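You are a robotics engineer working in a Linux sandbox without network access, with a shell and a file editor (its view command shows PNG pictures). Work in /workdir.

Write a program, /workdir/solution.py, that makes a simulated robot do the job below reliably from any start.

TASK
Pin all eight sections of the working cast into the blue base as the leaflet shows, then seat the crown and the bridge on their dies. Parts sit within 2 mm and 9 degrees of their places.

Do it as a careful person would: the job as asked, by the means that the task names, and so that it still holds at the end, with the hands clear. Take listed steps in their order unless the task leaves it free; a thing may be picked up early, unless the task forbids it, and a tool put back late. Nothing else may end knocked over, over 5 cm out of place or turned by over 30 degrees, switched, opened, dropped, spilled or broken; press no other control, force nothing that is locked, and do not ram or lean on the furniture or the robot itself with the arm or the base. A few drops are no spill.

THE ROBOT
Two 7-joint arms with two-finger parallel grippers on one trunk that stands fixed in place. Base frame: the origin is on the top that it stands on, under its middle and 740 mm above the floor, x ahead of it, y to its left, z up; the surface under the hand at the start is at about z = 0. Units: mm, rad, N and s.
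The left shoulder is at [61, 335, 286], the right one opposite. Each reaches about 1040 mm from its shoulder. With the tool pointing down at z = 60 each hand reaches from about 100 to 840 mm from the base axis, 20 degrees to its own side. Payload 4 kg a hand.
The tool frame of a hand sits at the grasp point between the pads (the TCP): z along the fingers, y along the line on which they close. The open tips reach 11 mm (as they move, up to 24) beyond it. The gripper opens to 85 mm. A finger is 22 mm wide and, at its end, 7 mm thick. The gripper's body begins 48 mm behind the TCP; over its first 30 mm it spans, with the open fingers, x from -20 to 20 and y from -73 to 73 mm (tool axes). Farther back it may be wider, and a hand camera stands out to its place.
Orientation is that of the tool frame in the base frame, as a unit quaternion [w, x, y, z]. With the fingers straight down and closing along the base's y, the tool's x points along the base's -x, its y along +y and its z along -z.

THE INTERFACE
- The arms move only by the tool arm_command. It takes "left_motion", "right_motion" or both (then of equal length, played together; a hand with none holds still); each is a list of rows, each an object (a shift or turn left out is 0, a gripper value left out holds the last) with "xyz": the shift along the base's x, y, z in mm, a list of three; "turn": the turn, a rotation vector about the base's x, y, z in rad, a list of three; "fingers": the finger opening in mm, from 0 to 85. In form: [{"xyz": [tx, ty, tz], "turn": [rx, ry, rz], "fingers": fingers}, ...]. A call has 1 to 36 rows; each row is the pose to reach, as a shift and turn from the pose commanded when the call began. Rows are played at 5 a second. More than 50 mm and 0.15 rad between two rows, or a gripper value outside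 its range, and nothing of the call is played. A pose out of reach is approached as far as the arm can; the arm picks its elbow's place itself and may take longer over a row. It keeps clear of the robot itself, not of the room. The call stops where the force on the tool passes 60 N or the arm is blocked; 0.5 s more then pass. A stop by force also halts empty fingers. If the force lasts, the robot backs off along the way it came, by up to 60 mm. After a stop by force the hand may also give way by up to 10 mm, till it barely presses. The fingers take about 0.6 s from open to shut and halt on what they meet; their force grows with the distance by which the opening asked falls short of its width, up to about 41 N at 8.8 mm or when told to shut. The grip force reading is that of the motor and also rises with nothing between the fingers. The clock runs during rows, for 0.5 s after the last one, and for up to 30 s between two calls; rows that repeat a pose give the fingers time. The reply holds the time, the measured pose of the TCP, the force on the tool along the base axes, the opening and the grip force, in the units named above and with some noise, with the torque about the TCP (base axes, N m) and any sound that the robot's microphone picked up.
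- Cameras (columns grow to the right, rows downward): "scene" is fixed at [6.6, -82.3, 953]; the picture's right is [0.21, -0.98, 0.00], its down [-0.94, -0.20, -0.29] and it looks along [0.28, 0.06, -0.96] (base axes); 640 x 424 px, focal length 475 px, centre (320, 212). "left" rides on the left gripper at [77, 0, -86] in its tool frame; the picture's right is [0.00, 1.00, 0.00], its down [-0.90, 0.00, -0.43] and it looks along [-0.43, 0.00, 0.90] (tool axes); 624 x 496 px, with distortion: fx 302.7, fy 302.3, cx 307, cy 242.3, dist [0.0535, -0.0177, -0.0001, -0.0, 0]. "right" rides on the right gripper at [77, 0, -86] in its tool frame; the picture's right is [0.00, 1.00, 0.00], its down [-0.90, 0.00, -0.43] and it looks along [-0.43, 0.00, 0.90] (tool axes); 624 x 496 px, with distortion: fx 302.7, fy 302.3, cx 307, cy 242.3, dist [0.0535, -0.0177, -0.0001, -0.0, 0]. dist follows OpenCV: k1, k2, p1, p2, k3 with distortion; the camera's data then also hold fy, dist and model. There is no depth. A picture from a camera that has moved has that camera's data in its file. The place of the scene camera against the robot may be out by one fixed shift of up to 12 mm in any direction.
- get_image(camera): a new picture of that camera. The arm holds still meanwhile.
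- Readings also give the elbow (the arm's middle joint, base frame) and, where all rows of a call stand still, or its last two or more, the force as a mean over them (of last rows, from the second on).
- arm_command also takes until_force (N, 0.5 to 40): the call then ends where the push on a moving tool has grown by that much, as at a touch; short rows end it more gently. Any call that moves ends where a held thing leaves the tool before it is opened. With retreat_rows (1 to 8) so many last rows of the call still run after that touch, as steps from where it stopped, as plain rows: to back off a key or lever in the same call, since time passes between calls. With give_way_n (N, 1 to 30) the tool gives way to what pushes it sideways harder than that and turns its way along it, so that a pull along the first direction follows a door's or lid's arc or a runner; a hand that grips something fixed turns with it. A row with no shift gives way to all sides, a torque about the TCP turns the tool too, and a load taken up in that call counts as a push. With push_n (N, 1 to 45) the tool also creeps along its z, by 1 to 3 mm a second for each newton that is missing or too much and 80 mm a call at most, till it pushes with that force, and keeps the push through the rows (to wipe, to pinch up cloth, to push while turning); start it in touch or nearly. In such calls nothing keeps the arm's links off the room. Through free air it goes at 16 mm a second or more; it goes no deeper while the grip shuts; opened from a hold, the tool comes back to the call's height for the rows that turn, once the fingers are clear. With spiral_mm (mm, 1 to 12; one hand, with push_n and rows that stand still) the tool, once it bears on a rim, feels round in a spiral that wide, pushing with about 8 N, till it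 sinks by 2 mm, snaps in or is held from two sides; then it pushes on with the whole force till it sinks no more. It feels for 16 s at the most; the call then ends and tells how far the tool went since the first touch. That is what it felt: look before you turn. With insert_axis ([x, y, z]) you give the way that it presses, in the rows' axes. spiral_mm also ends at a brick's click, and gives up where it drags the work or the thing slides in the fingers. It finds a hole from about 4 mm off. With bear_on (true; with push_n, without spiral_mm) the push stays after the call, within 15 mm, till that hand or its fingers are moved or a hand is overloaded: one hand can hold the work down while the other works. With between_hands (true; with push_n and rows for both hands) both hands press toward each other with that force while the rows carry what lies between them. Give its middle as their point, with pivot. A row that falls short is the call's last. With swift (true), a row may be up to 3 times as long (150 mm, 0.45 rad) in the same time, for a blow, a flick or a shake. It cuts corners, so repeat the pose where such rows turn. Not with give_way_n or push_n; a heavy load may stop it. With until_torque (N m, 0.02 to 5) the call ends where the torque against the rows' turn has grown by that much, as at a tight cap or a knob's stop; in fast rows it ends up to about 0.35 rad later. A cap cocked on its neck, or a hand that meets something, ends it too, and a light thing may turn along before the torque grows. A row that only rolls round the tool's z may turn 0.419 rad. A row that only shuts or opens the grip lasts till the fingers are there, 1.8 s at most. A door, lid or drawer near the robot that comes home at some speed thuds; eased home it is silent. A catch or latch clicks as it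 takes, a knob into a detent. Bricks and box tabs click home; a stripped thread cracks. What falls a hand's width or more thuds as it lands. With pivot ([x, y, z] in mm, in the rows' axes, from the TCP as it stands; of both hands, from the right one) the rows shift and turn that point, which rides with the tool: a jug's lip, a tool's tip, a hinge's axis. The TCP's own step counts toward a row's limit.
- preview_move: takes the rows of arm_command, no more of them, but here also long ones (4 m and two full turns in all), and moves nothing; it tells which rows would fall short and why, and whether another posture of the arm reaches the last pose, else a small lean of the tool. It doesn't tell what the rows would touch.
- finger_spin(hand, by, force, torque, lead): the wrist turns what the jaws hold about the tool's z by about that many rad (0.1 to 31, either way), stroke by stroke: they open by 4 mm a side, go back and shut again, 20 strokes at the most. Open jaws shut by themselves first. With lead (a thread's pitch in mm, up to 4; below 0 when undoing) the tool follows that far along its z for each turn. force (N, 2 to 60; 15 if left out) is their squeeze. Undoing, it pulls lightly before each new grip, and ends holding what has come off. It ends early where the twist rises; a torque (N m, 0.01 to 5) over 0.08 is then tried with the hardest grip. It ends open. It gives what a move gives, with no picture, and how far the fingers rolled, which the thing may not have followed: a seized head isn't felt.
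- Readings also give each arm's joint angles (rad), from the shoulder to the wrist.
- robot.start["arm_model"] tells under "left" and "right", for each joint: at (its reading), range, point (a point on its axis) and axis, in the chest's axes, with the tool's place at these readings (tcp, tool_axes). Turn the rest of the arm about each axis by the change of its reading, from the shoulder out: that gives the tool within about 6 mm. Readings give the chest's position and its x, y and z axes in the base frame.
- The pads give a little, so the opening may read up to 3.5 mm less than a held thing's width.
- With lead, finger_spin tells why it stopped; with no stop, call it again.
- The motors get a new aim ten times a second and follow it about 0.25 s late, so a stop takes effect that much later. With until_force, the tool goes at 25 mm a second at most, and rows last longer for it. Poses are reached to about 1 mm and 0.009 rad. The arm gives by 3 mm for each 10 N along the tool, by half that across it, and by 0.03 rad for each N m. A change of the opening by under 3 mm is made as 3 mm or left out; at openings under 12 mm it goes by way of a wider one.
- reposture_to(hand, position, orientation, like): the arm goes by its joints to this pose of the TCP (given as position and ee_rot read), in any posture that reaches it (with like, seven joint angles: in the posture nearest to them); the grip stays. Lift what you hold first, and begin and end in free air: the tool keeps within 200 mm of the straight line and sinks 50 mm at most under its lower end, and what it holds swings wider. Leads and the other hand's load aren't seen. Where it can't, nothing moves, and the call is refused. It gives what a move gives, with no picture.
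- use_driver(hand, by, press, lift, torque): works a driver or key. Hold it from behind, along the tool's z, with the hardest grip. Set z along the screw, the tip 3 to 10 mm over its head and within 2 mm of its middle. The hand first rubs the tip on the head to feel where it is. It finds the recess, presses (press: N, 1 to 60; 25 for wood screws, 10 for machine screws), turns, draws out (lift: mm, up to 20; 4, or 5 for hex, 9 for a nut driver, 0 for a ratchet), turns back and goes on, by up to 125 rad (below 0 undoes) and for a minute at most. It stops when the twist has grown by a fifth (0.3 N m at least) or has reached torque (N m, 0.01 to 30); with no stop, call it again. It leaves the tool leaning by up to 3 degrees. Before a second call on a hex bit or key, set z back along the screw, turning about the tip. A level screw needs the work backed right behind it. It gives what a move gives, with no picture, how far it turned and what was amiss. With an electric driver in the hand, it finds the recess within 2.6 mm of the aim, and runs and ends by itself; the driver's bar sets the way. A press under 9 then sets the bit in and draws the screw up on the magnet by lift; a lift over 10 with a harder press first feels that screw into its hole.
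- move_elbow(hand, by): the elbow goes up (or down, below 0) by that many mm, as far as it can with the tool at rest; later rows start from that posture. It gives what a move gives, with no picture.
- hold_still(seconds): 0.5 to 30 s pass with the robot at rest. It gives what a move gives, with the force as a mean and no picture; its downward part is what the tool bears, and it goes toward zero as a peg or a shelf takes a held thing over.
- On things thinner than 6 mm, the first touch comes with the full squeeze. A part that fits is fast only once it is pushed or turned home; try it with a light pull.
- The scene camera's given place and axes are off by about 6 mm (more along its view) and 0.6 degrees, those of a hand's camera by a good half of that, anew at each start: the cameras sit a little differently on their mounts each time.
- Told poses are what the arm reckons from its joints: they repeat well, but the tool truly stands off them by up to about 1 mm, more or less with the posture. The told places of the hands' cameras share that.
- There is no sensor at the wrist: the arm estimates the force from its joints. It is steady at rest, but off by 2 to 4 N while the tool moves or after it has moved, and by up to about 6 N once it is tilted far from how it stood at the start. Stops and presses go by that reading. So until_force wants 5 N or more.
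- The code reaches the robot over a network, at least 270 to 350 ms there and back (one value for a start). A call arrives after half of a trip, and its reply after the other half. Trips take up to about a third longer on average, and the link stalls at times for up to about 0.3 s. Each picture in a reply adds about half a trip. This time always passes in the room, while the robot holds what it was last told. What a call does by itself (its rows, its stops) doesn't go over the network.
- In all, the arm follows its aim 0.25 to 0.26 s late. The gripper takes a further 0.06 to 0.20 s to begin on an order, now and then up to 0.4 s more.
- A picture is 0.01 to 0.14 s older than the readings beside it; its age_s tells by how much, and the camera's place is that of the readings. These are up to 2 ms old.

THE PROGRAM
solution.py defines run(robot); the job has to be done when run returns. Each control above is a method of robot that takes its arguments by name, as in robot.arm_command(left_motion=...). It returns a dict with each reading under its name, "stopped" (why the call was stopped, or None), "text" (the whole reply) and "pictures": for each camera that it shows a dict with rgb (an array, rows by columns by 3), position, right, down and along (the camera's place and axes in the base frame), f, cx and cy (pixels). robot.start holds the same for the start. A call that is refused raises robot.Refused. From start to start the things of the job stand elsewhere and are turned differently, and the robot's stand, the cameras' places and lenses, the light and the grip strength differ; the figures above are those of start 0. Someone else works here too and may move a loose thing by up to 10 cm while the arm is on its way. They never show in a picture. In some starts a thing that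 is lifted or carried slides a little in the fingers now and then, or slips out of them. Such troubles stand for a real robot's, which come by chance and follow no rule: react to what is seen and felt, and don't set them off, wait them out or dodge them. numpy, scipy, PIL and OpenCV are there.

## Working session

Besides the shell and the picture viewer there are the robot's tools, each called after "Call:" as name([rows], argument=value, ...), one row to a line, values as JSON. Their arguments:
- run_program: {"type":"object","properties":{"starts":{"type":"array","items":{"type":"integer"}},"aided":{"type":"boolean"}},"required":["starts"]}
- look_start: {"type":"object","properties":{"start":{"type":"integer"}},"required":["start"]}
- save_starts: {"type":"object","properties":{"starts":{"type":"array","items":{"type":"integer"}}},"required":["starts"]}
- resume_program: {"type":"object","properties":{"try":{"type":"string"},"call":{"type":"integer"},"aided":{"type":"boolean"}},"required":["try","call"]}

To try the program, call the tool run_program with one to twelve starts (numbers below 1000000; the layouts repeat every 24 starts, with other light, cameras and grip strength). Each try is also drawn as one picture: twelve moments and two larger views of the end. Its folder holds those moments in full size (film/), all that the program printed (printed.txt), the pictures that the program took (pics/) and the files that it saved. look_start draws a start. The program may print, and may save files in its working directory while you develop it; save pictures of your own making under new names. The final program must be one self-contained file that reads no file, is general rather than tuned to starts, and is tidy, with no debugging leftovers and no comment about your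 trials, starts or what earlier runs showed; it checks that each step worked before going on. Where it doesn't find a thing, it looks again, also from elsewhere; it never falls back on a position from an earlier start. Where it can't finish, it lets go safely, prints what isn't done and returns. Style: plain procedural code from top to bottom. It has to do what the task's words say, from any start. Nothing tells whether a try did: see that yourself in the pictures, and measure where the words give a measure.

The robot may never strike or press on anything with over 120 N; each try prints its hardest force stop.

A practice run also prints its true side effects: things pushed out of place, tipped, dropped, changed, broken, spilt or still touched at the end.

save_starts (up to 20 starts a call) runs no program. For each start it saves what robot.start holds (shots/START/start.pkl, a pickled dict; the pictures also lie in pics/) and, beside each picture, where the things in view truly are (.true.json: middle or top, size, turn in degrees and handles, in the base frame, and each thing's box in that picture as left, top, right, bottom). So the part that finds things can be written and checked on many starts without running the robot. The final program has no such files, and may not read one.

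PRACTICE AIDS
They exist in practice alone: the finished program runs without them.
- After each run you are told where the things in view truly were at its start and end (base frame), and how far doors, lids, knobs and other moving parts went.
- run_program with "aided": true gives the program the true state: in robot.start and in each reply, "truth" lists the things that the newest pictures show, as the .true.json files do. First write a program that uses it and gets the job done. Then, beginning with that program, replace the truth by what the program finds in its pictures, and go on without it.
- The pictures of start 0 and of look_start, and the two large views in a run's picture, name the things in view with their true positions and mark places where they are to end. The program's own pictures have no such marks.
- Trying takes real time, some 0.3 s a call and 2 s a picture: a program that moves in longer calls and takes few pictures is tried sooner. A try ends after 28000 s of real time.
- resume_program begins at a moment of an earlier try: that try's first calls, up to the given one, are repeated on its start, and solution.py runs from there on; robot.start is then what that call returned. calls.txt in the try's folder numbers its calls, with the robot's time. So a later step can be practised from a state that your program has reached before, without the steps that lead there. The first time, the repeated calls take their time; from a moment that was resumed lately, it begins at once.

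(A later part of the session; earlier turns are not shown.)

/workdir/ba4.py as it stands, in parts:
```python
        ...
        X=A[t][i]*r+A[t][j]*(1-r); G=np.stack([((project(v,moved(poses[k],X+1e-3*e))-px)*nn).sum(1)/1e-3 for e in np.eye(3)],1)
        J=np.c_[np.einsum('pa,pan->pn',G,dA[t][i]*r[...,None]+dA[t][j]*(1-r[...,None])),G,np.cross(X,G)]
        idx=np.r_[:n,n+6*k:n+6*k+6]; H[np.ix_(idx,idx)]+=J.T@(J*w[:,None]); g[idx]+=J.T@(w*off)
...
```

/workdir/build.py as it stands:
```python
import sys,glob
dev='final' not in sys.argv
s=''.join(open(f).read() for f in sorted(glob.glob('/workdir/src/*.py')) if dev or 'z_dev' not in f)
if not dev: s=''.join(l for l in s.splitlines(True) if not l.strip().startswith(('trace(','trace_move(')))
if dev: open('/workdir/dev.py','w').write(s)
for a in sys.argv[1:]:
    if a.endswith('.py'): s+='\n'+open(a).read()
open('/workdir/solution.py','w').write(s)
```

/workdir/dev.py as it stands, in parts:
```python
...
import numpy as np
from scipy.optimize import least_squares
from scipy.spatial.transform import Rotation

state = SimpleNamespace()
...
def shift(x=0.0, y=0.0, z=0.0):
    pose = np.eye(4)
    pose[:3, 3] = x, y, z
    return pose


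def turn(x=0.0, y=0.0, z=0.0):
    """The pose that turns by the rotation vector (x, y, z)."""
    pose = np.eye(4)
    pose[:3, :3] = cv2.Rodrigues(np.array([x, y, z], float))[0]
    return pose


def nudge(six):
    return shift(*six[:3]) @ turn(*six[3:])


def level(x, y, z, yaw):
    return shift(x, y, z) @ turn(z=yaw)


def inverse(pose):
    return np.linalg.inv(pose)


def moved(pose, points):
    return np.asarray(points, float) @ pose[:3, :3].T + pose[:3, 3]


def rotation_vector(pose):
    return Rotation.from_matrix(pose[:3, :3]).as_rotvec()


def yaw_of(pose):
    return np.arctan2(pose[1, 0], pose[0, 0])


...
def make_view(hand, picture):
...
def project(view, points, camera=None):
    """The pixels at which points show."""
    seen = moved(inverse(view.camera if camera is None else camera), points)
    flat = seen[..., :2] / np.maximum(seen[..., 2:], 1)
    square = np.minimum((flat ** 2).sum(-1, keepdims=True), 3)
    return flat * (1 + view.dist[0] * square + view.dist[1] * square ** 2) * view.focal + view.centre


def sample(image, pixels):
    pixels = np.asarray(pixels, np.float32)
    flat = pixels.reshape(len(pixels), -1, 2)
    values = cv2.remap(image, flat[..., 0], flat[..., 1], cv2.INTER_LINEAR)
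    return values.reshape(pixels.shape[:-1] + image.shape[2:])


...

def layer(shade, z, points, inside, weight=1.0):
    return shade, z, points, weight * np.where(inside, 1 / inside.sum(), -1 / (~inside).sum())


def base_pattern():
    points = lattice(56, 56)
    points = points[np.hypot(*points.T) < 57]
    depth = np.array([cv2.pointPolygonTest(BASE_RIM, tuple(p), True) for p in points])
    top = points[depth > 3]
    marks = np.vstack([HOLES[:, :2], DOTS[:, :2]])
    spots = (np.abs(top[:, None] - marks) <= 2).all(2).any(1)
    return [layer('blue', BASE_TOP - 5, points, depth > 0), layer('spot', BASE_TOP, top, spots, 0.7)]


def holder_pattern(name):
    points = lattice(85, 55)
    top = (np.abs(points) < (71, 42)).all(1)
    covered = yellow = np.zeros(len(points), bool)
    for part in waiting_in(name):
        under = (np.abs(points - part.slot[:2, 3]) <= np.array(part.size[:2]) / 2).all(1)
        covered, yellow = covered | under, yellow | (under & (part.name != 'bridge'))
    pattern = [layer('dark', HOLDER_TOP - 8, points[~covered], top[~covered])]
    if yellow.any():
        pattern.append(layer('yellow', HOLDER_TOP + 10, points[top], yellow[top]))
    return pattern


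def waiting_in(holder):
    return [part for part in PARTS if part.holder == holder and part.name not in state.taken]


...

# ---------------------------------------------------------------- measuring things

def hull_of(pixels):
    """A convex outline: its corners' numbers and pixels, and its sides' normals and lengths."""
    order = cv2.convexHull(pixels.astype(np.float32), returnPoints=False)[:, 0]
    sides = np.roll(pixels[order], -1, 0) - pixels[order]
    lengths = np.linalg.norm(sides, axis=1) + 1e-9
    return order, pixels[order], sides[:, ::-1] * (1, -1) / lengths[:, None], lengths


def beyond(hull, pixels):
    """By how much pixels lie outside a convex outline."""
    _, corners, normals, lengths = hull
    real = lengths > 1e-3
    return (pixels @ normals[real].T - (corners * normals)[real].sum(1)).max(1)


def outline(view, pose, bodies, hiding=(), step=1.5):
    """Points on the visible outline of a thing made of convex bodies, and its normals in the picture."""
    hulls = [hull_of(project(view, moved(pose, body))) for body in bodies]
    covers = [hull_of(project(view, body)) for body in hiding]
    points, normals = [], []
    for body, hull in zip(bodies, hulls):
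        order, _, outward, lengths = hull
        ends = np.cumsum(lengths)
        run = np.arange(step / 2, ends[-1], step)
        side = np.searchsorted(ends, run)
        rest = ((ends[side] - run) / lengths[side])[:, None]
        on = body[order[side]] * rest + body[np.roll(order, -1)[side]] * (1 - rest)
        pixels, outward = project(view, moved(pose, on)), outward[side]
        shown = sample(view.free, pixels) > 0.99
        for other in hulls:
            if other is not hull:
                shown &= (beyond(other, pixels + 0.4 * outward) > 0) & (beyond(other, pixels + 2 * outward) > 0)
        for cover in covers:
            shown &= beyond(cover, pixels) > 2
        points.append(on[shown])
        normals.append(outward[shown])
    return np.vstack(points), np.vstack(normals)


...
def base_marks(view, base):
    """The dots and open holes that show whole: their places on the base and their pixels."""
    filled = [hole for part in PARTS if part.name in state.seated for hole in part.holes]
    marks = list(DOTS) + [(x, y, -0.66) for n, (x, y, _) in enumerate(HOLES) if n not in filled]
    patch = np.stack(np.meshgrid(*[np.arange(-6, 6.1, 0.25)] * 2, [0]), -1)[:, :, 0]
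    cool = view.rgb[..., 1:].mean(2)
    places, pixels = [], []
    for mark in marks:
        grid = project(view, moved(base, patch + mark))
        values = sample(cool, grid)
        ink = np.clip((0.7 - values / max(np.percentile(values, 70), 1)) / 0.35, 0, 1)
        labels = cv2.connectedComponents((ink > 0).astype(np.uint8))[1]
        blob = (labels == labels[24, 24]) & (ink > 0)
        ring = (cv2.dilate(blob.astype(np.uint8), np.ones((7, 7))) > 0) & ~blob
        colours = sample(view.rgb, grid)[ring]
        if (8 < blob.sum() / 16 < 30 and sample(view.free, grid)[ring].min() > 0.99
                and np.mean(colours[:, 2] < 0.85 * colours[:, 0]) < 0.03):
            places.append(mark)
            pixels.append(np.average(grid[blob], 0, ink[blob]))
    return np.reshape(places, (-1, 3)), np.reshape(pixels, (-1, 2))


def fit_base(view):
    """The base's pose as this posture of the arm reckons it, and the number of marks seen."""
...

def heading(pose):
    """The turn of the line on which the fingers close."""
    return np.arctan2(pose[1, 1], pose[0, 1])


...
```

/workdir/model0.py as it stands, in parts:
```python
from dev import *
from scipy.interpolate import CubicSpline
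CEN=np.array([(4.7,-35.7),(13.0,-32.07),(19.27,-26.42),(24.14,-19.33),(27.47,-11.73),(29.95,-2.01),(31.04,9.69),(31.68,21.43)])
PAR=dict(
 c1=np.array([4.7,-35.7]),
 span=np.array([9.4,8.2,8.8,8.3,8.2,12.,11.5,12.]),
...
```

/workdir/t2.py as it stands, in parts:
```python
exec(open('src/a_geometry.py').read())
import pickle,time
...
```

View /workdir/v/a.png

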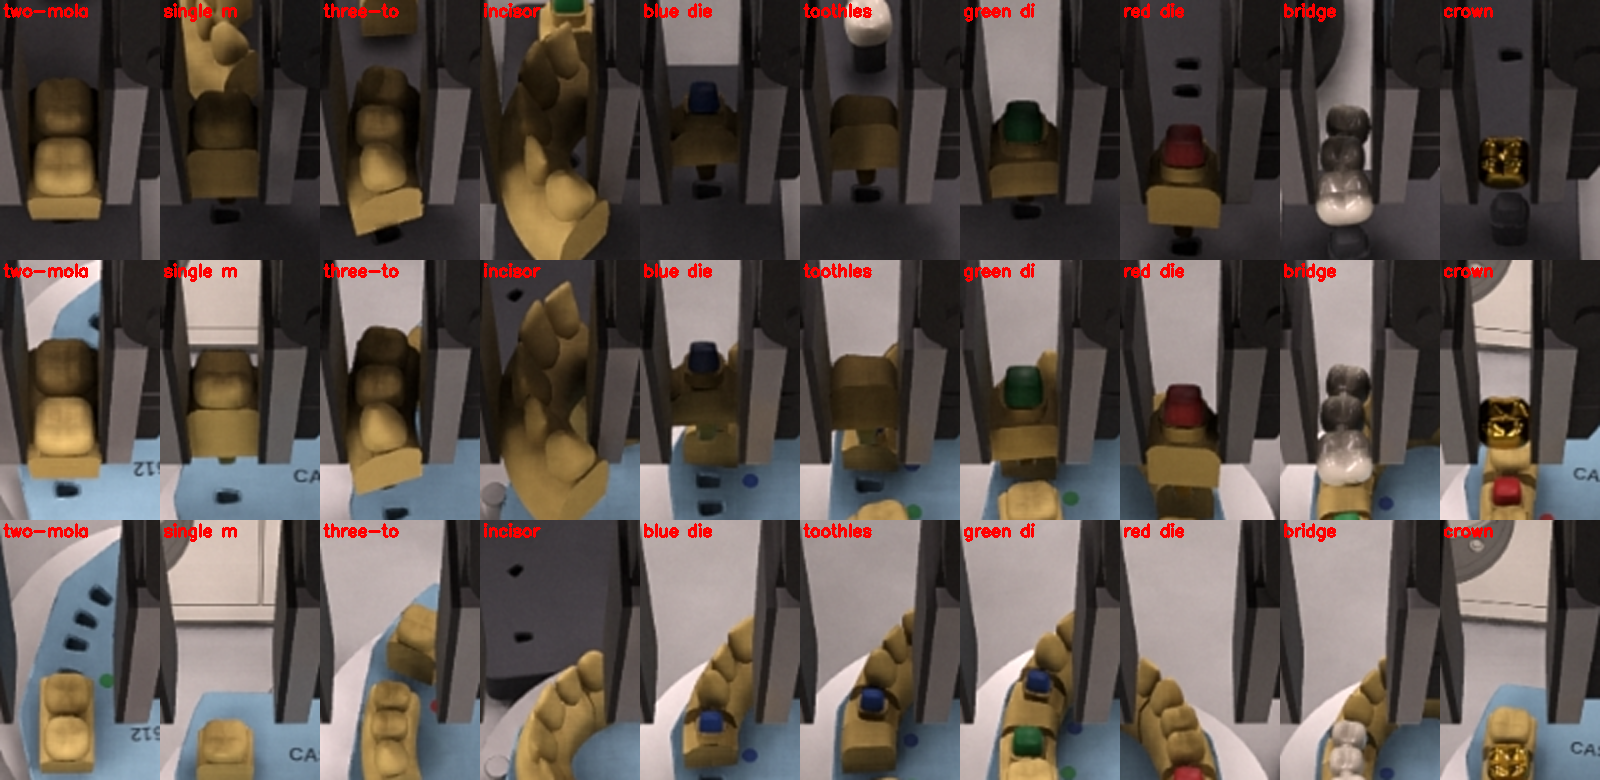

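```bash
cd /workdir && mkdir -p old && cp -r src old/src_ctx3 && cp dev.py old/dev_ctx3.py && python - <<'E'
import re
s=open('src/a_geometry.py').read()
s=s.replace("from scipy.optimize import least_squares\n","from scipy.interpolate import CubicSpline\nfrom scipy.optimize import least_squares\nfrom scipy.spatial import ConvexHull\n")
s=s.rstrip()+'''


def angle(one, other):
    return np.linalg.norm(rotation_vector(one @ inverse(other)))


def at_height(pose, z):
    return shift(z=z - pose[2, 3]) @ pose


def between(start, goal, share):
    pose = turn(*share * rotation_vector(goal @ inverse(start))) @ start
    pose[:3, 3] = start[:3, 3] + share * (goal - start)[:3, 3]
    return pose


# ---------------------------------------------------------------- shapes
# A body is a convex solid, given by its corners.

def box(middle, size):
    corners = np.array([(x, y, z) for x in (-1, 1) for y in (-1, 1) for z in (-1, 1)])
    return middle + corners * np.array(size) / 2


def loft(*rings, power=2.0, count=16):
    """The body through level rings (half x, half y, z, y of the middle); a power over 2 squares them."""
    around = np.arange(count) * 2 * np.pi / count
    unit = np.c_[np.cos(around), np.sin(around)]
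    unit /= np.linalg.norm(unit, power, axis=1, keepdims=True)
    return np.vstack([np.c_[unit * (a, b) + (0, y), np.full(count, z)] for a, b, z, y in rings])


def skin(bodies, step):
    """Points all over the faces of bodies, about a step apart."""
    points = []
    for body in bodies:
        for corners in body[ConvexHull(body).simplices]:
            count = 1 + int(np.linalg.norm(corners - np.roll(corners, 1, 0), axis=1).max() / step)
            near, far = np.triu_indices(count + 1)
            points.append(np.c_[near, far - near, count - far] @ corners / count)
    points = np.vstack(points)
    return points[np.unique(np.round(points / step), axis=0, return_index=True)[1]]

'''
open('src/a_geometry.py','w').write(s)
E
cat > src/b_things.py <<'E'

# ---------------------------------------------------------------- the things
# The base's frame lies on its top, midway between the red and the green dot, with the
# front teeth toward -y. A holder's frame lies on the table under its middle. A part's
# frame lies level with the underside of the blocks, midway between its pins, with x along
# the arch and the cheek side toward -y. Teeth count from the front, those at -x below zero.

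BASE_TOP = 62.0
HOLDER_TOP = 18.0
PIN_LENGTH = 11.0
LEAFLET_LEAN = 0.49
BASE_RIM = np.array([(40, 37), (45, 9), (30.5, -31), (9.5, -46),
                     (-9.5, -46), (-30.5, -31), (-45, 9), (-40, 37)], np.float32)
DOTS = np.array([(-19.08, 0, 0), (18.98, 0, 0), (14.32, -13.84, 0)])

# For each tooth: x and y of its middle, the length of arch that it takes up, half its length
# and thickness, its height, the shares of length and thickness left at its top, and its lean.
TEETH = np.array([(5.05, -35.71, 9.52, 4.59, 2.00, 25.9, 0.96, 0.43, -1.2),
                  (13.00, -32.07, 8.32, 3.61, 2.44, 24.2, 0.96, 0.36, -1.1),
                  (19.27, -26.42, 8.99, 4.15, 3.69, 25.2, 0.34, 0.10, -1.1),
                  (24.14, -19.33, 8.23, 3.73, 4.78, 22.8, 0.61, 0.77, 0.2),
                  (27.47, -11.73, 8.26, 3.68, 4.73, 22.7, 0.74, 0.77, 0.2),
                  (29.95, -2.01, 11.73, 5.48, 5.85, 22.0, 0.84, 0.80, 0.1),
                  (31.04, 9.69, 11.76, 5.50, 5.95, 22.0, 0.81, 0.75, 0.3),
                  (31.68, 21.43, 11.74, 5.41, 6.04, 22.0, 0.83, 0.71, 0.3)])
# Half widths and heights of a block's cross-section, and half the width of a saw cut.
BLOCK = (7.3, 0), (7.3, 9.35), (6.13, 14.1), (4.1, 16.4)
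DIE_BLOCK = (7.3, 0), (7.3, 9.1), (5.8, 10.3), (4.35, 12.0)
SAW_CUT = 0.37
CAP_RIM = 15.15
PIN = np.array([(side * x, y, z) for side in (1, -1) for x, y, z in (
    (1.5, -2.2, 0), (1.0, 2.2, 0), (1.0, -1.4, -9.5), (0.65, 1.4, -9.5), (0.5, -0.8, -11), (0.35, 0.8, -11))])


def arch_curve():
    """The line through the teeth's middles, and how far along it each tooth of one half stands."""
    middles = np.vstack([TEETH[::-1, :2] * (-1, 1), TEETH[:, :2]])
    run = np.r_[0, np.cumsum(np.linalg.norm(np.diff(middles, axis=0), axis=1))]
    run -= run[-1] / 2
    return CubicSpline(run, middles, bc_type='natural'), run[len(TEETH):]


ARCH, TOOTH_RUN = arch_curve()


def on_arch(run):
    return level(*ARCH(run), 0, np.arctan2(*ARCH(run, 1)[::-1]))


def at_tooth(tooth):
    return on_arch(np.sign(tooth) * TOOTH_RUN[abs(tooth) - 1])


def tooth_bodies(tooth, ground_down):
    """A whole tooth, or the stump of a die, in the base's frame."""
    a, b, top, top_a, top_b, lean = TEETH[abs(tooth) - 1, 3:]
    if ground_down:
        rings = [[(0.63 * a, 0.68 * b, 12.0, 0), (0.82 * a, 0.84 * b, 15.85, 0)],
                 [(0.82 * a - 0.8, 0.84 * b - 0.9, 15.85, 0), (0.53 * a, 0.56 * b, 20.3, 0),
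                  (0.44 * a, 0.49 * b, 20.8, 0)]]
    else:
        rings = [[(0.81 * a, 0.88 * b, CAP_RIM, 0), (a, b, 7.65 + 0.49 * top, 0),
                  (a * (0.72 + 0.28 * top_a), b * (0.72 + 0.28 * top_b), 2.85 + 0.81 * top, 0.6 * lean),
                  (a * top_a, b * top_b, top, lean)]]
    return [moved(at_tooth(tooth), loft(*stack, power=3.7)) for stack in rings]


def make_part(name, kind, teeth, pins, holder, slot, aside=0.0, hemmed=False):
    """One part: its shape, its slot in a holder, its seat in the base and where to grip it.

    A cap sits on the dies that pins names. The fingers grip aside from the middle where a
    neighbour would be in their way. A hemmed part goes in between two neighbours, which
    stop the fingers before it is home.
    """
    ends = np.r_[0, np.cumsum(TEETH[:, 2])]
    cuts = [np.sign(tooth) * ends[abs(tooth) - back] for tooth in teeth for back in (0, 1)]
    runs = np.linspace(min(cuts) + SAW_CUT, max(cuts) - SAW_CUT, 2 * (1 + int(np.ptp(cuts) / 9)) + 1)
    profile = [(0, side * y, z) for side in (1, -1) for y, z in (DIE_BLOCK if kind == 'die' else BLOCK)]
    bodies = []
    if kind != 'cap':
        bodies += [np.vstack([moved(on_arch(run), profile) for run in runs[n:n + 3]])
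                   for n in range(0, len(runs) - 1, 2)]
    if kind != 'bare':
        bodies += [body for tooth in teeth for body in tooth_bodies(tooth, kind == 'die')]
    seat = between(at_tooth(pins[0]), at_tooth(pins[-1]), 0.5)
    bodies = [moved(inverse(seat), body) for body in bodies]
    return SimpleNamespace(
        name=name, cap=kind == 'cap', hemmed=hemmed, teeth=teeth, holder=holder, seat=seat,
        slot=shift(slot[0], slot[1] - 0.15, HOLDER_TOP - 5 * (kind == 'cap')),
        middle=inverse(seat) @ on_arch(runs.mean()) @ shift(x=aside), bodies=bodies, skin=skin(bodies, 0.8),
        holes=[] if kind == 'cap' else pins,
        pins=[] if kind == 'cap' else [moved(inverse(seat) @ at_tooth(pin), PIN) for pin in pins])


# In the order of the leaflet's steps: large sections, small sections, restorations.
PARTS = [
    make_part('two-molar section', 'teeth', (7, 8), (7, 8), 'right holder', (30, 24)),
    make_part('single molar section', 'teeth', (-7,), (-7,), 'left holder', (52, -24)),
    make_part('three-tooth section', 'teeth', (-5, -4, -3), (-5, -3), 'right holder', (52, -24)),
    make_part('incisor section', 'teeth', (-2, -1, 1, 2, 3), (-2, 3), 'left holder', (0, -24)),
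    make_part('blue die', 'die', (4,), (4,), 'left holder', (-30, 24), aside=6.5),
    make_part('toothless section', 'bare', (5,), (5,), 'right holder', (0, -24), aside=4.3),
    make_part('green die', 'die', (6,), (6,), 'left holder', (-52, -24), hemmed=True),
    make_part('red die', 'die', (-6,), (-6,), 'right holder', (-30, 24), hemmed=True),
    make_part('bridge', 'cap', (4, 5, 6), (4, 6), 'right holder', (-52, -24)),
    make_part('crown', 'cap', (-6,), (-6,), 'left holder', (30, 24)),
]
# The darkest points of the pin holes, as they show from above.
HOLES = {tooth: moved(at_tooth(tooth), (0, -0.15, -0.66)) for part in PARTS for tooth in part.holes}


def holder_body():
    arc = np.radians(np.arange(0, 91, 22.5))
    rings = []
    for inset, z in (2.6, 0), (0, 2.6), (0, HOLDER_TOP - 0.65), (0.65, HOLDER_TOP):
        corner = (64.85, 35.9) + (6 - inset) * np.c_[np.cos(arc), np.sin(arc)]
        for signs in (1, 1), (-1, 1), (1, -1), (-1, -1):
            rings.append(np.c_[corner * signs, np.full(len(arc), z)])
    return np.vstack(rings)


HOLDER = holder_body()
E
cat src/a_geometry.py src/b_things.py > /tmp/m.py; cat >> /tmp/m.py <<'E'
np.set_printoptions(precision=2,suppress=True)
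for p in PARTS:
    q=moved(inverse(p.middle),p.skin); q=q[(np.abs(q[:,0])<=11)&(q[:,2]>=(17 if p.cap else 2))]
    print(p.name,len(p.bodies),len(p.skin),p.seat[:2,3],np.degrees(yaw_of(p.seat)).round(1),p.middle[:2,3],np.degrees(yaw_of(p.middle)).round(1),'w',np.ptp(q[:,1]).round(2),'c',((q[:,1].max()+q[:,1].min())/2).round(2),np.ptp(p.skin,axis=0))
print(HOLES)
E
time python /tmp/m.py; cat t7.py
```

```text
two-molar section 5 4664 [31.36 15.56] 86.9 [ 0.01 -0.  ] 0.0 w 14.66 c 0.03 [22.96 14.66 22.  ]
single molar section 3 2701 [-31.04   9.69] -86.8 [-0.02  0.  ] -0.0 w 14.65 c 0.02 [11.22 14.65 22.  ]
three-tooth section 6 5130 [-23.37 -19.07] -60.0 [ 0.09 -0.8 ] -1.1 w 16.11 c 0.76 [28.48 16.13 25.2 ]
incisor section 10 8582 [  3.13 -29.24] 7.4 [ 0.5  -6.71] 4.7 w 20.01 c 2.7 [49.23 22.57 25.9 ]
blue die 3 1529 [ 24.14 -19.33] 61.4 [6.61 0.02] 0.1 w 14.73 c 0.07 [ 8.71 14.74 20.8 ]
toothless section 1 1387 [ 27.47 -11.73] 70.8 [4.36 0.  ] 0.1 w 14.71 c 0.05 [ 8.49 14.71 16.4 ]
green die 4 2165 [29.95 -2.01] 80.7 [0.02 0.  ] 0.0 w 14.83 c 0.12 [12.22 14.83 20.8 ]
red die 4 2176 [-29.95  -2.01] -80.7 [-0.02  0.  ] -0.0 w 14.83 c 0.12 [12.22 14.83 20.8 ]
bridge 3 1735 [ 27.05 -10.67] 71.1 [ 0.95 -0.73] 1.5 w 12.1 c 0.58 [27.98 12.17  7.65]
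crown 1 732 [-29.95  -2.01] -80.7 [-0.02  0.  ] -0.0 w 11.7 c 0.0 [10.96 11.7   6.85]
{7: array([31.19,  9.68, -0.66]), 8: array([31.83, 21.42, -0.66]), -7: array([-31.19,   9.68,  -0.66]), -5: array([-27.61, -11.78,  -0.66]), -3: array([-19.38, -26.52,  -0.66]), -2: array([-13.08, -32.19,  -0.66]), 3: array([ 19.38, -26.52,  -0.66]), 4: array([ 24.27, -19.4 ,  -0.66]), 5: array([ 27.61, -11.78,  -0.66]), 6: array([30.1 , -2.03, -0.66]), -6: array([-30.1 ,  -2.03,  -0.66])}
from dev import *
import sys,glob
KEY={'two-molar section':'two-molar','single molar section':'single molar','three-tooth section':'three-tooth','incisor section':'incisor','blue die':'blue-tipped','toothless section':'toothless','green die':'green-tipped','red die':'red-tipped','bridge':'bridge','crown':'crown'}
def tr(s,name):
    return next((t for t in s['truth'] or [] if KEY[name] in t['name']),None)
def toolof(s):
    state.reply=s['reply']; return tool(s['hand'])
if __name__=='__main__':
  for d in sys.argv[1:]:
    S=pickle.load(open(d+'/shots.pkl','rb')); print(d)
    for p in PARTS:
        sh=[(i,s) for i,s in enumerate(S) if s['part']==p.name and s['by'] in('pick','insert')]
        out=[]
        for i,s in sh[:-1]:
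            t=tr(s,p.name)
            if t: out.append((i,moved(inverse(toolof(s)),t['centre']),t['tilt'],s['reply'][s['hand']+'_finger_gap']))
        if out: print(f'  {p.name[:9]:9s}',out[0][0],' | '.join(f"{o[1][0]-out[0][1][0]:4.1f} {o[1][1]-out[0][1][1]:4.1f} {o[1][2]-out[0][1][2]:4.1f} t{o[2]} g{o[3]}" for o in out))
real	0m1.056s
user	0m1.118s
sys	0m0.087s
```

```bash
cd /workdir && python - <<'E'
s=open('src/c_vision.py').read()
a=s.index('# ---------------------------------------------------------------- measuring things')
head=s[:a]
head=head.replace('''    top = points[depth > 3]
    marks = np.vstack([HOLES[:, :2], DOTS[:, :2]])
    spots = (np.abs(top[:, None] - marks) <= 2).all(2).any(1)
    return [layer('blue', BASE_TOP - 5, points, depth > 0), layer('spot', BASE_TOP, top, spots, 0.7)]
''','''    covered = under(points, [(part, part.seat) for part in seated_parts()], 5)
    yellow = under(points, [(part, part.seat) for part in seated_parts()], 1)
    top = points[(depth > 3) & ~covered]
    spots = (np.abs(top[:, None] - open_marks()[:, :2]) <= 2).all(2).any(1)
    pattern = [layer('blue', BASE_TOP - 5, points[~covered], depth[~covered] > 0),
               layer('spot', BASE_TOP, top, spots, 0.7 * (1 - covered[depth > 0].mean()) ** 2)]
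    return pattern + [layer('yellow', BASE_TOP + 10, points, yellow, 3 * yellow.mean())] * bool(yellow.any())
''')
head=head.replace('''    covered = yellow = np.zeros(len(points), bool)
    for part in waiting_in(name):
        under = (np.abs(points - part.slot[:2, 3]) <= np.array(part.size[:2]) / 2).all(1)
        covered, yellow = covered | under, yellow | (under & (part.name != 'bridge'))
    pattern = [layer('dark', HOLDER_TOP - 8, points[~covered], top[~covered])]
    if yellow.any():
        pattern.append(layer('yellow', HOLDER_TOP + 10, points[top], yellow[top]))
    return pattern


def waiting_in(holder):
    return [part for part in PARTS if part.holder == holder and part.name not in state.taken]
''','''    covered = under(points, [(part, part.slot) for part in waiting_in(name)], 1)
    yellow = under(points, [(part, part.slot) for part in waiting_in(name) if part.name != 'bridge'], 1)
    pattern = [layer('dark', HOLDER_TOP - 8, points[~covered], top[~covered])]
    return pattern + [layer('yellow', HOLDER_TOP + 10, points[top], yellow[top])] * bool(yellow.any())
''')
head=head.replace('''def layer(shade, z, points, inside, weight=1.0):
    return shade, z, points, weight * np.where(inside, 1 / inside.sum(), -1 / (~inside).sum())
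''','''def layer(shade, z, points, inside, weight=1.0):
    return shade, z, points, weight * (inside / max(inside.sum(), 1) - ~inside / (~inside).sum())


def under(points, placed, margin):
    """Which points of a plan lie under, or within a margin of, parts at given poses."""
    covered = np.zeros(len(points), bool)
    for part, pose in placed:
        covered |= KDTree(moved(pose, part.skin)[:, :2]).query(points)[0] < margin
    return covered


def waiting_in(holder):
    return [part for part in PARTS if part.holder == holder and part.name not in state.taken]


def seated_parts():
    return [part for part in PARTS if part.name in state.seated]


def open_marks():
    """The base's dots and those of its holes that are still open."""
    filled = [hole for part in seated_parts() for hole in part.holes]
    return np.vstack([DOTS] + [place for hole, place in HOLES.items() if hole not in filled])
''')
tail='''# ---------------------------------------------------------------- measuring things

def hidden(points, eye, body):
    """Which points lie in a body or behind it."""
    planes = ConvexHull(body).equations
    near, far = planes[:, :3] @ eye + planes[:, 3] - 1e-3, points @ planes[:, :3].T + planes[:, 3] - 1e-3
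    crossing = near / (near - far + 1e-12)
    enter = np.where(near > 0, np.where(far < 0, crossing, 2), 0).max(1)
    return enter <= np.where((near < 0) & (far > 0), crossing, 1).min(1)


def outline(view, pose, bodies, hiding=(), step=1.5):
    """Points on the visible outlines of a thing's bodies, and their normals in the picture."""
    placed = [moved(pose, body) for body in bodies]
    points, normals, owners = [], [], []
    for number, body in enumerate(placed):
        pixels = project(view, body)
        order = cv2.convexHull(pixels.astype(np.float32), returnPoints=False)[:, 0]
        sides = np.roll(pixels[order], -1, 0) - pixels[order]
        lengths = np.linalg.norm(sides, axis=1) + 1e-9
        ends = np.cumsum(lengths)
        run = np.arange(step / 2, ends[-1], max(step, ends[-1] / 250))
        side = np.searchsorted(ends, run)
        rest = ((ends[side] - run) / lengths[side])[:, None]
        points.append(body[order[side]] * rest + body[np.roll(order, -1)[side]] * (1 - rest))
        normals.append((sides[:, ::-1] * (1, -1) / lengths[:, None])[side])
        owners += [number] * len(run)
    points, normals, owners = np.vstack(points), np.vstack(normals), np.array(owners)
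    pixels = project(view, points)
    shown = sample(view.free, pixels) > 0.99
    for number, body in enumerate(placed + list(hiding)):
        corners = project(view, body)
        near = shown & (owners != number) & ((pixels > corners.min(0) - 1) & (pixels < corners.max(0) + 1)).all(1)
        if near.any():
            shown[near] = ~hidden(points[near], view.camera[:3, 3], body)
    return moved(inverse(pose), points[shown]), normals[shown]


def edges(view, pixels, normals, reach):
    """Where along each normal the colour changes most steeply, and how clear that edge is, from 0 to 1."""
    steps = np.arange(-reach - 1.5, reach + 1.51, 0.25)
    profile = sample(view.rgb, pixels[:, None] + normals[:, None] * steps[:, None])
    change, steps = np.linalg.norm(profile[:, :-6] - profile[:, 6:], axis=2), steps[3:-3]
    peak = (change * np.exp(-0.35 * (steps / reach) ** 2)).argmax(1)
    height = change[np.arange(len(peak)), peak]
    weight = np.maximum(change - 0.6 * height[:, None], 0) * (np.abs(steps - steps[peak, None]) <= 1.5)
    clear = np.clip(height / (7 + 0.08 * profile.mean((1, 2))) - 1, 0, 1)
    return (weight * steps).sum(1) / (weight.sum(1) + 1e-9), clear


def fit_outline(views, pose, doubt, bodies, hiding=(), reaches=(4, 2, 1.5)):
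    """Moves a thing till its outlines lie on the edges in the pictures.

    doubt tells how far its pose may be out along and about its own axes. Gives the
    new pose and the share of the outlines that then lies on an edge.
    """
    change, doubt = np.zeros(6), np.array(doubt, float)
    for reach in reaches:
        now, traced = pose @ nudge(change * doubt), []
        for view in views:
            points, normals = outline(view, now, bodies, hiding)
            if len(points) >= 8:
                pixels = project(view, moved(now, points))
                offsets, clear = edges(view, pixels, normals, reach)
                traced.append((view, points, normals, pixels + normals * offsets[:, None], clear))
        if not traced:
            return pose, 0.0
        weights = np.concatenate([clear for *_, clear in traced])

        def misses(change):
            trial = pose @ nudge(change * doubt)
            return np.concatenate([((project(view, moved(trial, points)) - found) * normals).sum(1)
                                   for view, points, normals, found, _ in traced])

        def residuals(change):
            miss = misses(change)
            return np.r_[weights * miss / np.hypot(1, miss / (0.3 * reach)), change]

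        change = least_squares(residuals, change, max_nfev=12).x
    return pose @ nudge(change * doubt), np.mean((np.abs(misses(change)) < 0.7) * weights)


def holder_bodies(name):
    return [HOLDER] + [moved(part.slot, body) for part in waiting_in(name) for body in part.bodies]


def base_bodies():
    return [SLAB] + [moved(part.seat, body) for part in seated_parts() for body in part.bodies]


def base_marks(view, base):
    """The dots and open holes that show whole: their places on the base and their pixels."""
    patch = np.stack(np.meshgrid(*[np.arange(-6, 6.1, 0.25)] * 2, [0]), -1)[:, :, 0]
    cool = view.rgb[..., 1:].mean(2)
    places, pixels = [], []
    for mark in open_marks():
'''
b=s.index("        grid = project(view, moved(base, patch + mark))")
open('src/c_vision.py','w').write(head+tail+s[b:])
s=open('src/a_geometry.py').read().replace("import ConvexHull","import ConvexHull, KDTree"); open('src/a_geometry.py','w').write(s)
s=open('src/d_motion.py').read()
a=s.index('def at_height'); b=s.index('def heading'); open('src/d_motion.py','w').write(s[:a]+s[b:])
E
echo "SLAB = None" >> src/b_things.py
python build.py
cat > off.py <<'E'
from dev import *
import glob
KEY={'two-molar section':'two-molar','single molar section':'single molar','three-tooth section':'three-tooth','incisor section':'incisor','blue die':'blue-tipped','toothless section':'toothless','green die':'green-tipped','red die':'red-tipped','bridge':'bridge','crown':'crown'}
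BY={p.name:p for p in PARTS}
def tr(s,name): return next((t for t in s['truth'] or [] if KEY[name] in t['name']),None)
def shots(d): return pickle.load(open(glob.glob('/workdir/runs/'+d+'*/shots.pkl')[0] if '/' not in d else d+'/shots.pkl','rb'))
def view_of(s):
    vars(state).update(pickle.loads(pickle.dumps(s['state']))); state.reply=s['reply']; return make_view(s['hand'],s['picture'])
def overlay(v,items,box=None,k=3,tag=''):
    im=cv2.resize(v.rgb.astype(np.uint8),None,fx=k,fy=k,interpolation=cv2.INTER_CUBIC)
    for pts,col in items:
        for q in project(v,pts) if len(pts) else []: cv2.circle(im,tuple(((q+.5)*k-.5).round().astype(int).tolist()),1 if k>2 else 0,col,-1)
    if box is not None:
        im=cv2.copyMakeBorder(im,600,600,600,600,cv2.BORDER_CONSTANT); x0,y0=int(box[0]*k)+600,int(box[2]*k)+600
        im=im[y0:y0+int((box[3]-box[2])*k),x0:x0+int((box[1]-box[0])*k)]
    im=np.ascontiguousarray(im[::-1,::-1]); cv2.putText(im,tag,(3,14),0,.45,(255,0,0),1); return im
def tile(t,cols,out='/workdir/v/a.png'):
    t=list(t)
    while len(t)%cols: t.append(t[0]*0)
    cv2.imwrite(out,np.vstack([np.hstack(t[i:i+cols]) for i in range(0,len(t),cols)])[:,:,::-1])
def six(p): return np.r_[p[:3,3],np.degrees(rotation_vector(p))]
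E
cat > t11.py <<'E'
from off import *
S=[s for s in shots('018_start0') if s['by']=='calibrate' or s['by']=='<listcomp>']
L=shots('018_start0')[-1]['state']
t=[]
S2=shots('019')
for s,fix in [(S[1],1),(S[3],1),(S2[3],0),(shots('018_start32')[-3],0)]:
    if fix: s['state']=dict(L,seated=set())
    v=view_of(s); b=state.base[s['hand']]
    c=project(v,b[:3,3]-(0,0,25))
    it=[(moved(b,np.c_[BASE_RIM,np.full(8,z)]),(255,0,255)) for z in(0,-12)]+[(moved(b,loft((57,57,-13,0),count=60)),(0,255,0)),(moved(b,loft((62,62,-62,0),count=60)),(255,0,0))]
    t.append(overlay(v,it,(c[0]-130,c[0]+130,c[1]-120,c[1]+120),k=3))
tile(t,2)
E
python t11.py
```

```text
(no output)
```

View /workdir/v/a.png

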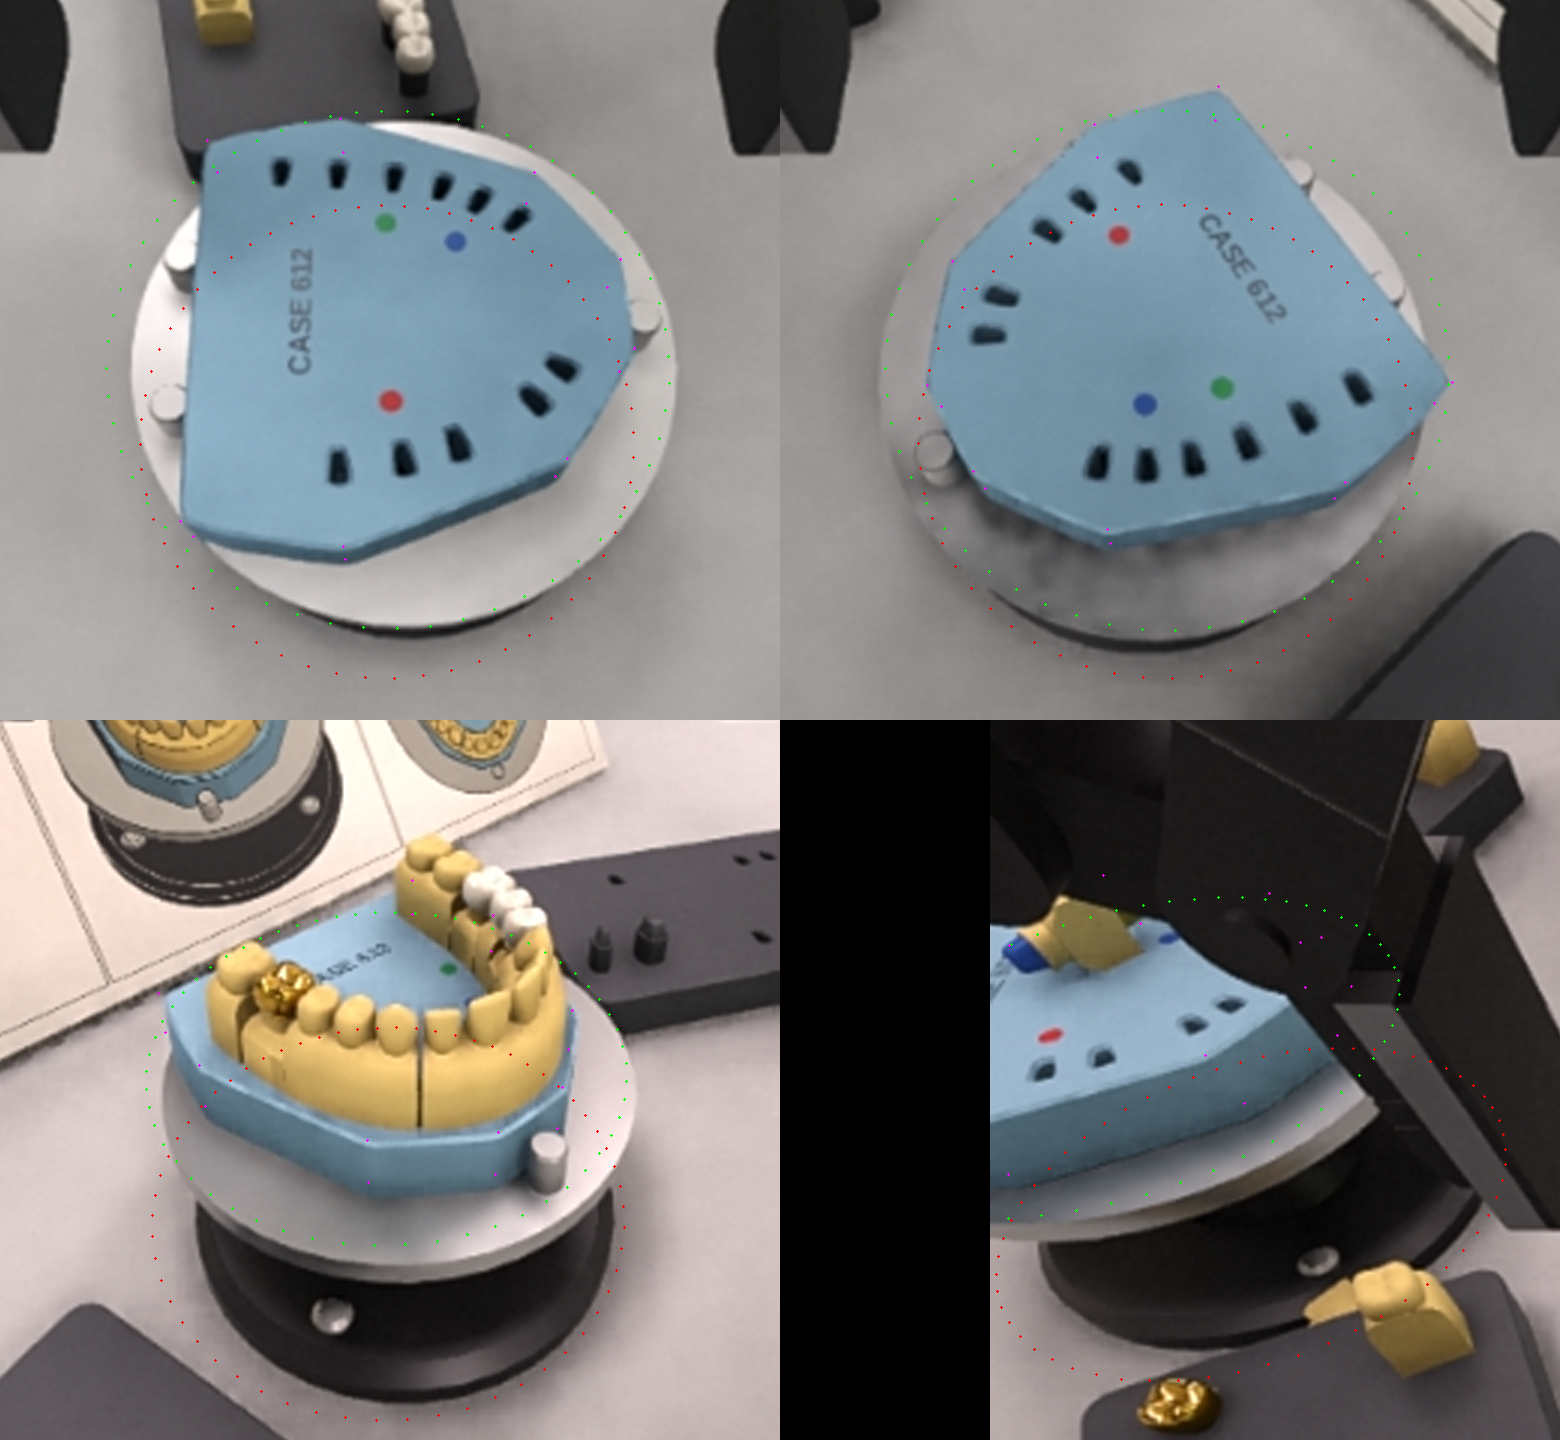

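```bash
cd /workdir && cat > ba5.py <<'E'
from off import *
import dev
V=[]
for d in '015_start30','015_start32','015_start34','015_start37','014_start0':
    A=shots(d); L=A[-1]['state']
    for s in A:
        if s['by'] in('calibrate','<listcomp>') and not s['state']['seated'] and s['hand'] in L['base']:
            s['state']=dict(L,seated=set()); v=view_of(s); state.place['base']=state.base[s['hand']]
            b,n=fit_base(v)
            if n>5: V.append((v,b,[]))
for s in shots('019'):
    v=view_of(s); V.append((v,state.base['left'],[moved(state.base['left']@p.seat,b) for p in PARTS for b in p.bodies]))
print(len(V))
def model(x):
    half=x[:8].reshape(4,2); rim=np.vstack([half,half[::-1]*(-1,1)]); ch,h=x[8:10]
    c=np.array([0,-2.]); R=[np.c_[c+(rim-c)*(1-i/45),np.full(8,z)] for i,z in((ch,-.02),(0,-ch),(0,-h))]
    y=x[10]
    return [np.vstack(R),loft((x[11],x[11],-h,y),(x[11],x[11],-x[12],y),count=48),loft((x[13],x[13],-62,y),(x[13],x[13],-x[14],y),count=48)]
x=np.r_[BASE_RIM[:4].ravel(),.8,16,-4,55,21,52,52].astype(float)
for reach in 5,4,3,2,1.5:
    B=model(x); T=[]
    for v,b,hid in V:
        A=np.vstack(B); P,N=outline(v,b,B,hid,3)
        px=project(v,moved(b,P)); off,cl=edges(v,px,N,reach)
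        # barycentric on hull sides: nearest pair
        D=[]
        for e in np.eye(len(x)): D.append((np.vstack(model(x+1e-3*e))-A)/1e-3)
        D=np.stack(D,-1); idx=[];off0=0
        I=[];Jx=[]
        for body in B:
            o=cv2.convexHull(project(v,moved(b,body)).astype(np.float32),returnPoints=False)[:,0]+off0; I+=list(o); Jx+=list(np.roll(o,-1)); off0+=len(body)
        I=np.array(I);Jx=np.array(Jx); a,d=A[I],A[Jx]-A[I]
        t=np.clip(((P[:,None]-a)*d).sum(2)/((d*d).sum(1)+1e-12),0,1); k=np.linalg.norm(a+t[...,None]*d-P[:,None],axis=2).argmin(1); t=t[np.arange(len(P)),k][:,None,None]
        dP=D[I[k]]*(1-t)+D[Jx[k]]*t
        G=np.stack([((project(v,moved(b,P+1e-3*e))-px)*N).sum(1)/1e-3 for e in np.eye(3)],1)
        T.append((np.einsum('pa,pan->pn',G,dP),off,cl/(1+(off/(.3*reach))**2)))
    J,o,w=[np.concatenate(z) for z in zip(*T)]
    x=x+np.linalg.solve(J.T@(J*w[:,None])+np.eye(len(x))*.3,J.T@(w*o)); print(x.round(2).tolist(),np.median(np.abs(o[w>.1])).round(2))
t=[]
for v,b,hid in V[1],V[7],V[-1],V[-4]:
    c=project(v,b[:3,3]-(0,0,25)); t.append(overlay(v,[(moved(b,outline(v,b,model(x),hid,3)[0]),(255,0,255))],(c[0]-130,c[0]+130,c[1]-120,c[1]+120),k=2))
tile(t,4)
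E
python ba5.py
```

```text
Traceback (most recent call last):
  File "/workdir/ba5.py", line 7, in <module>
    if s['by'] in('calibrate','<listcomp>') and not s['state']['seated'] and s['hand'] in L['base']:
                                                                                          ~^^^^^^^^
KeyError: 'base'
```

View /workdir/v/a.png

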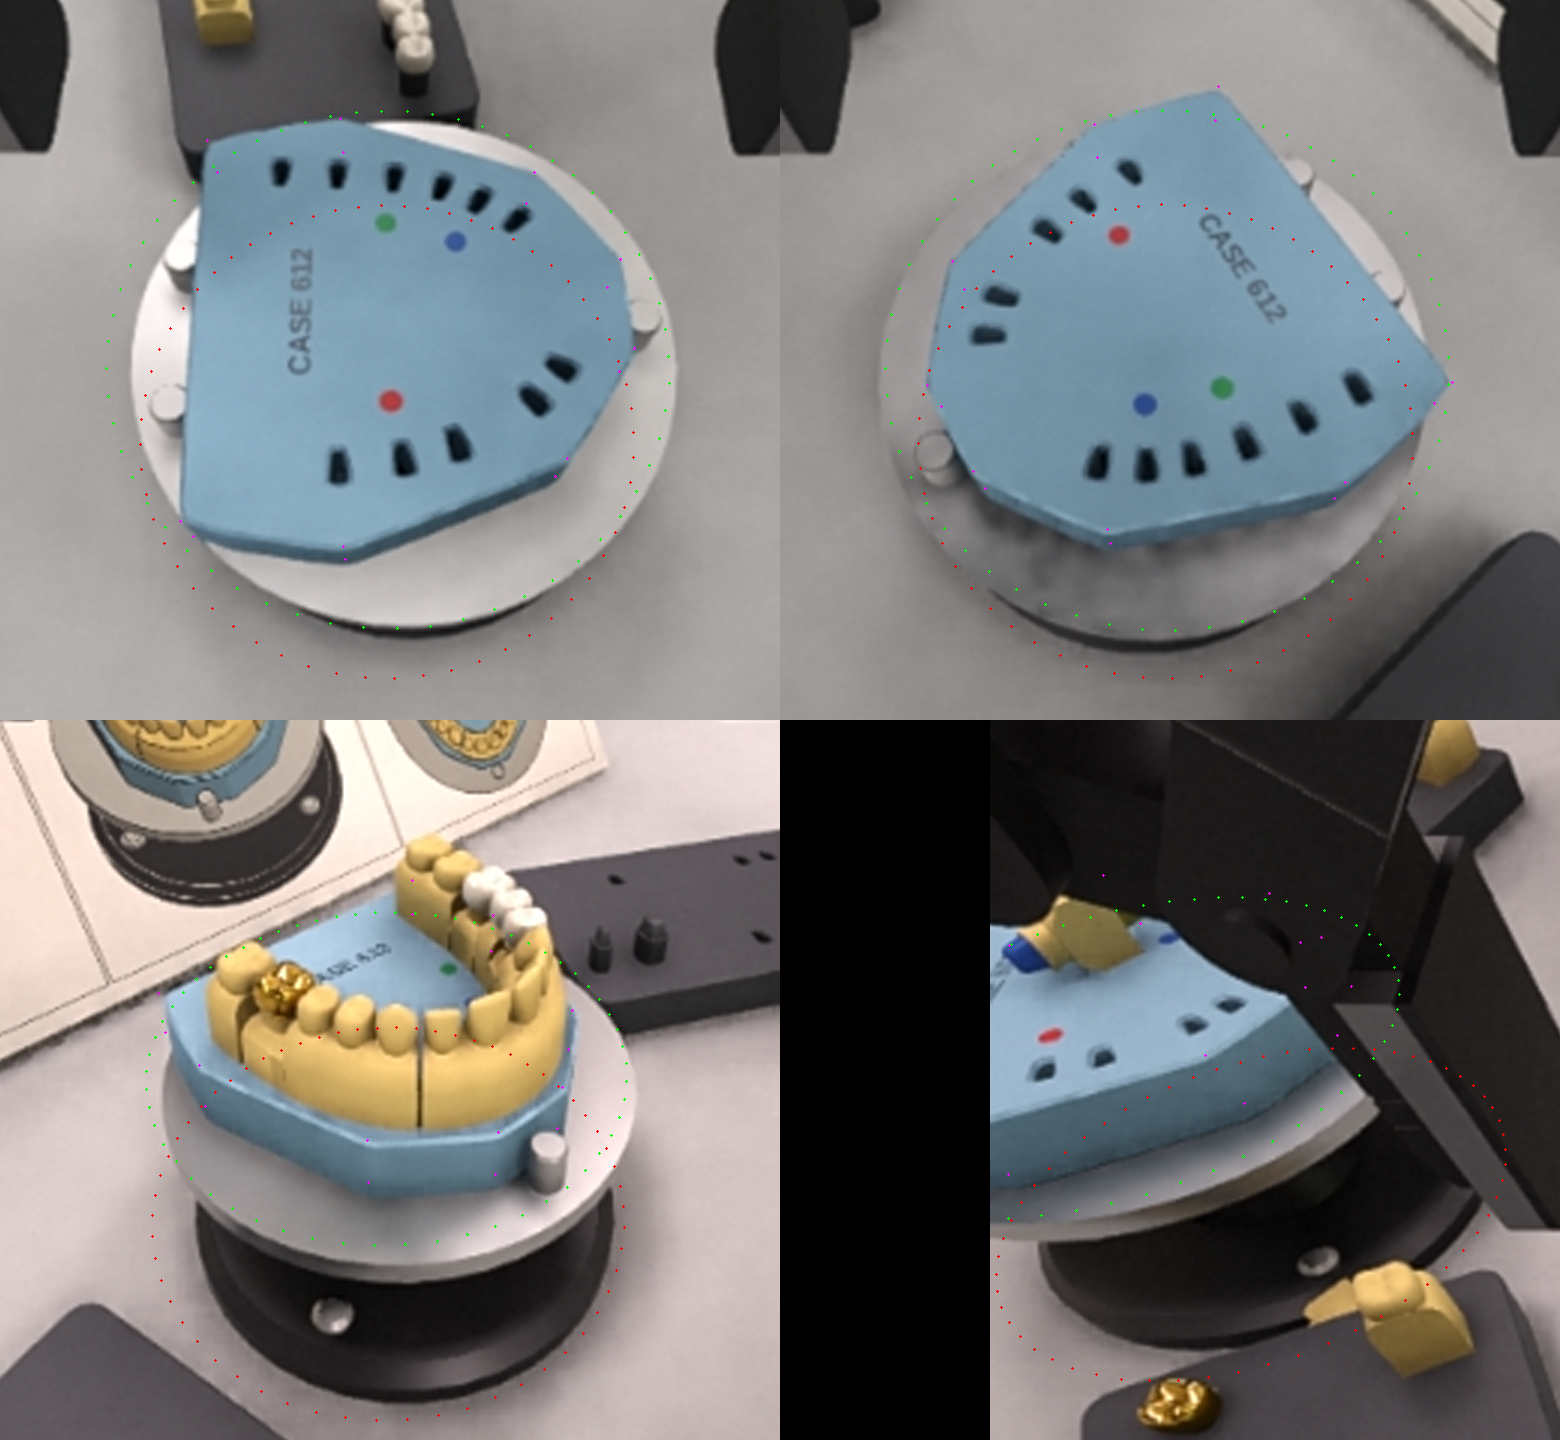

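```bash
cd /workdir && sed -i "s/,'014_start0':/:/" ba5.py && python ba5.py
```

```text
39
[39.81, 37.32, 45.64, 9.25, 30.97, -31.42, 9.84, -46.38, 0.22, 16.48, -3.88, 55.84, 18.77, 51.99, 52.17] 1.29
[39.76, 37.48, 45.81, 9.18, 30.98, -31.54, 10.02, -46.48, 0.32, 16.39, -3.6, 56.11, 17.46, 51.77, 52.14] 0.47
[39.76, 37.55, 45.87, 9.17, 31.02, -31.57, 10.07, -46.52, 0.42, 16.32, -3.47, 56.21, 16.79, 51.6, 51.56] 0.3
[39.78, 37.6, 45.9, 9.12, 31.05, -31.59, 10.1, -46.54, 0.51, 16.26, -3.44, 56.23, 16.63, 51.49, 51.28] 0.21
[39.81, 37.63, 45.93, 9.06, 31.07, -31.62, 10.13, -46.55, 0.58, 16.24, -3.42, 56.23, 16.59, 51.42, 51.12] 0.19
```

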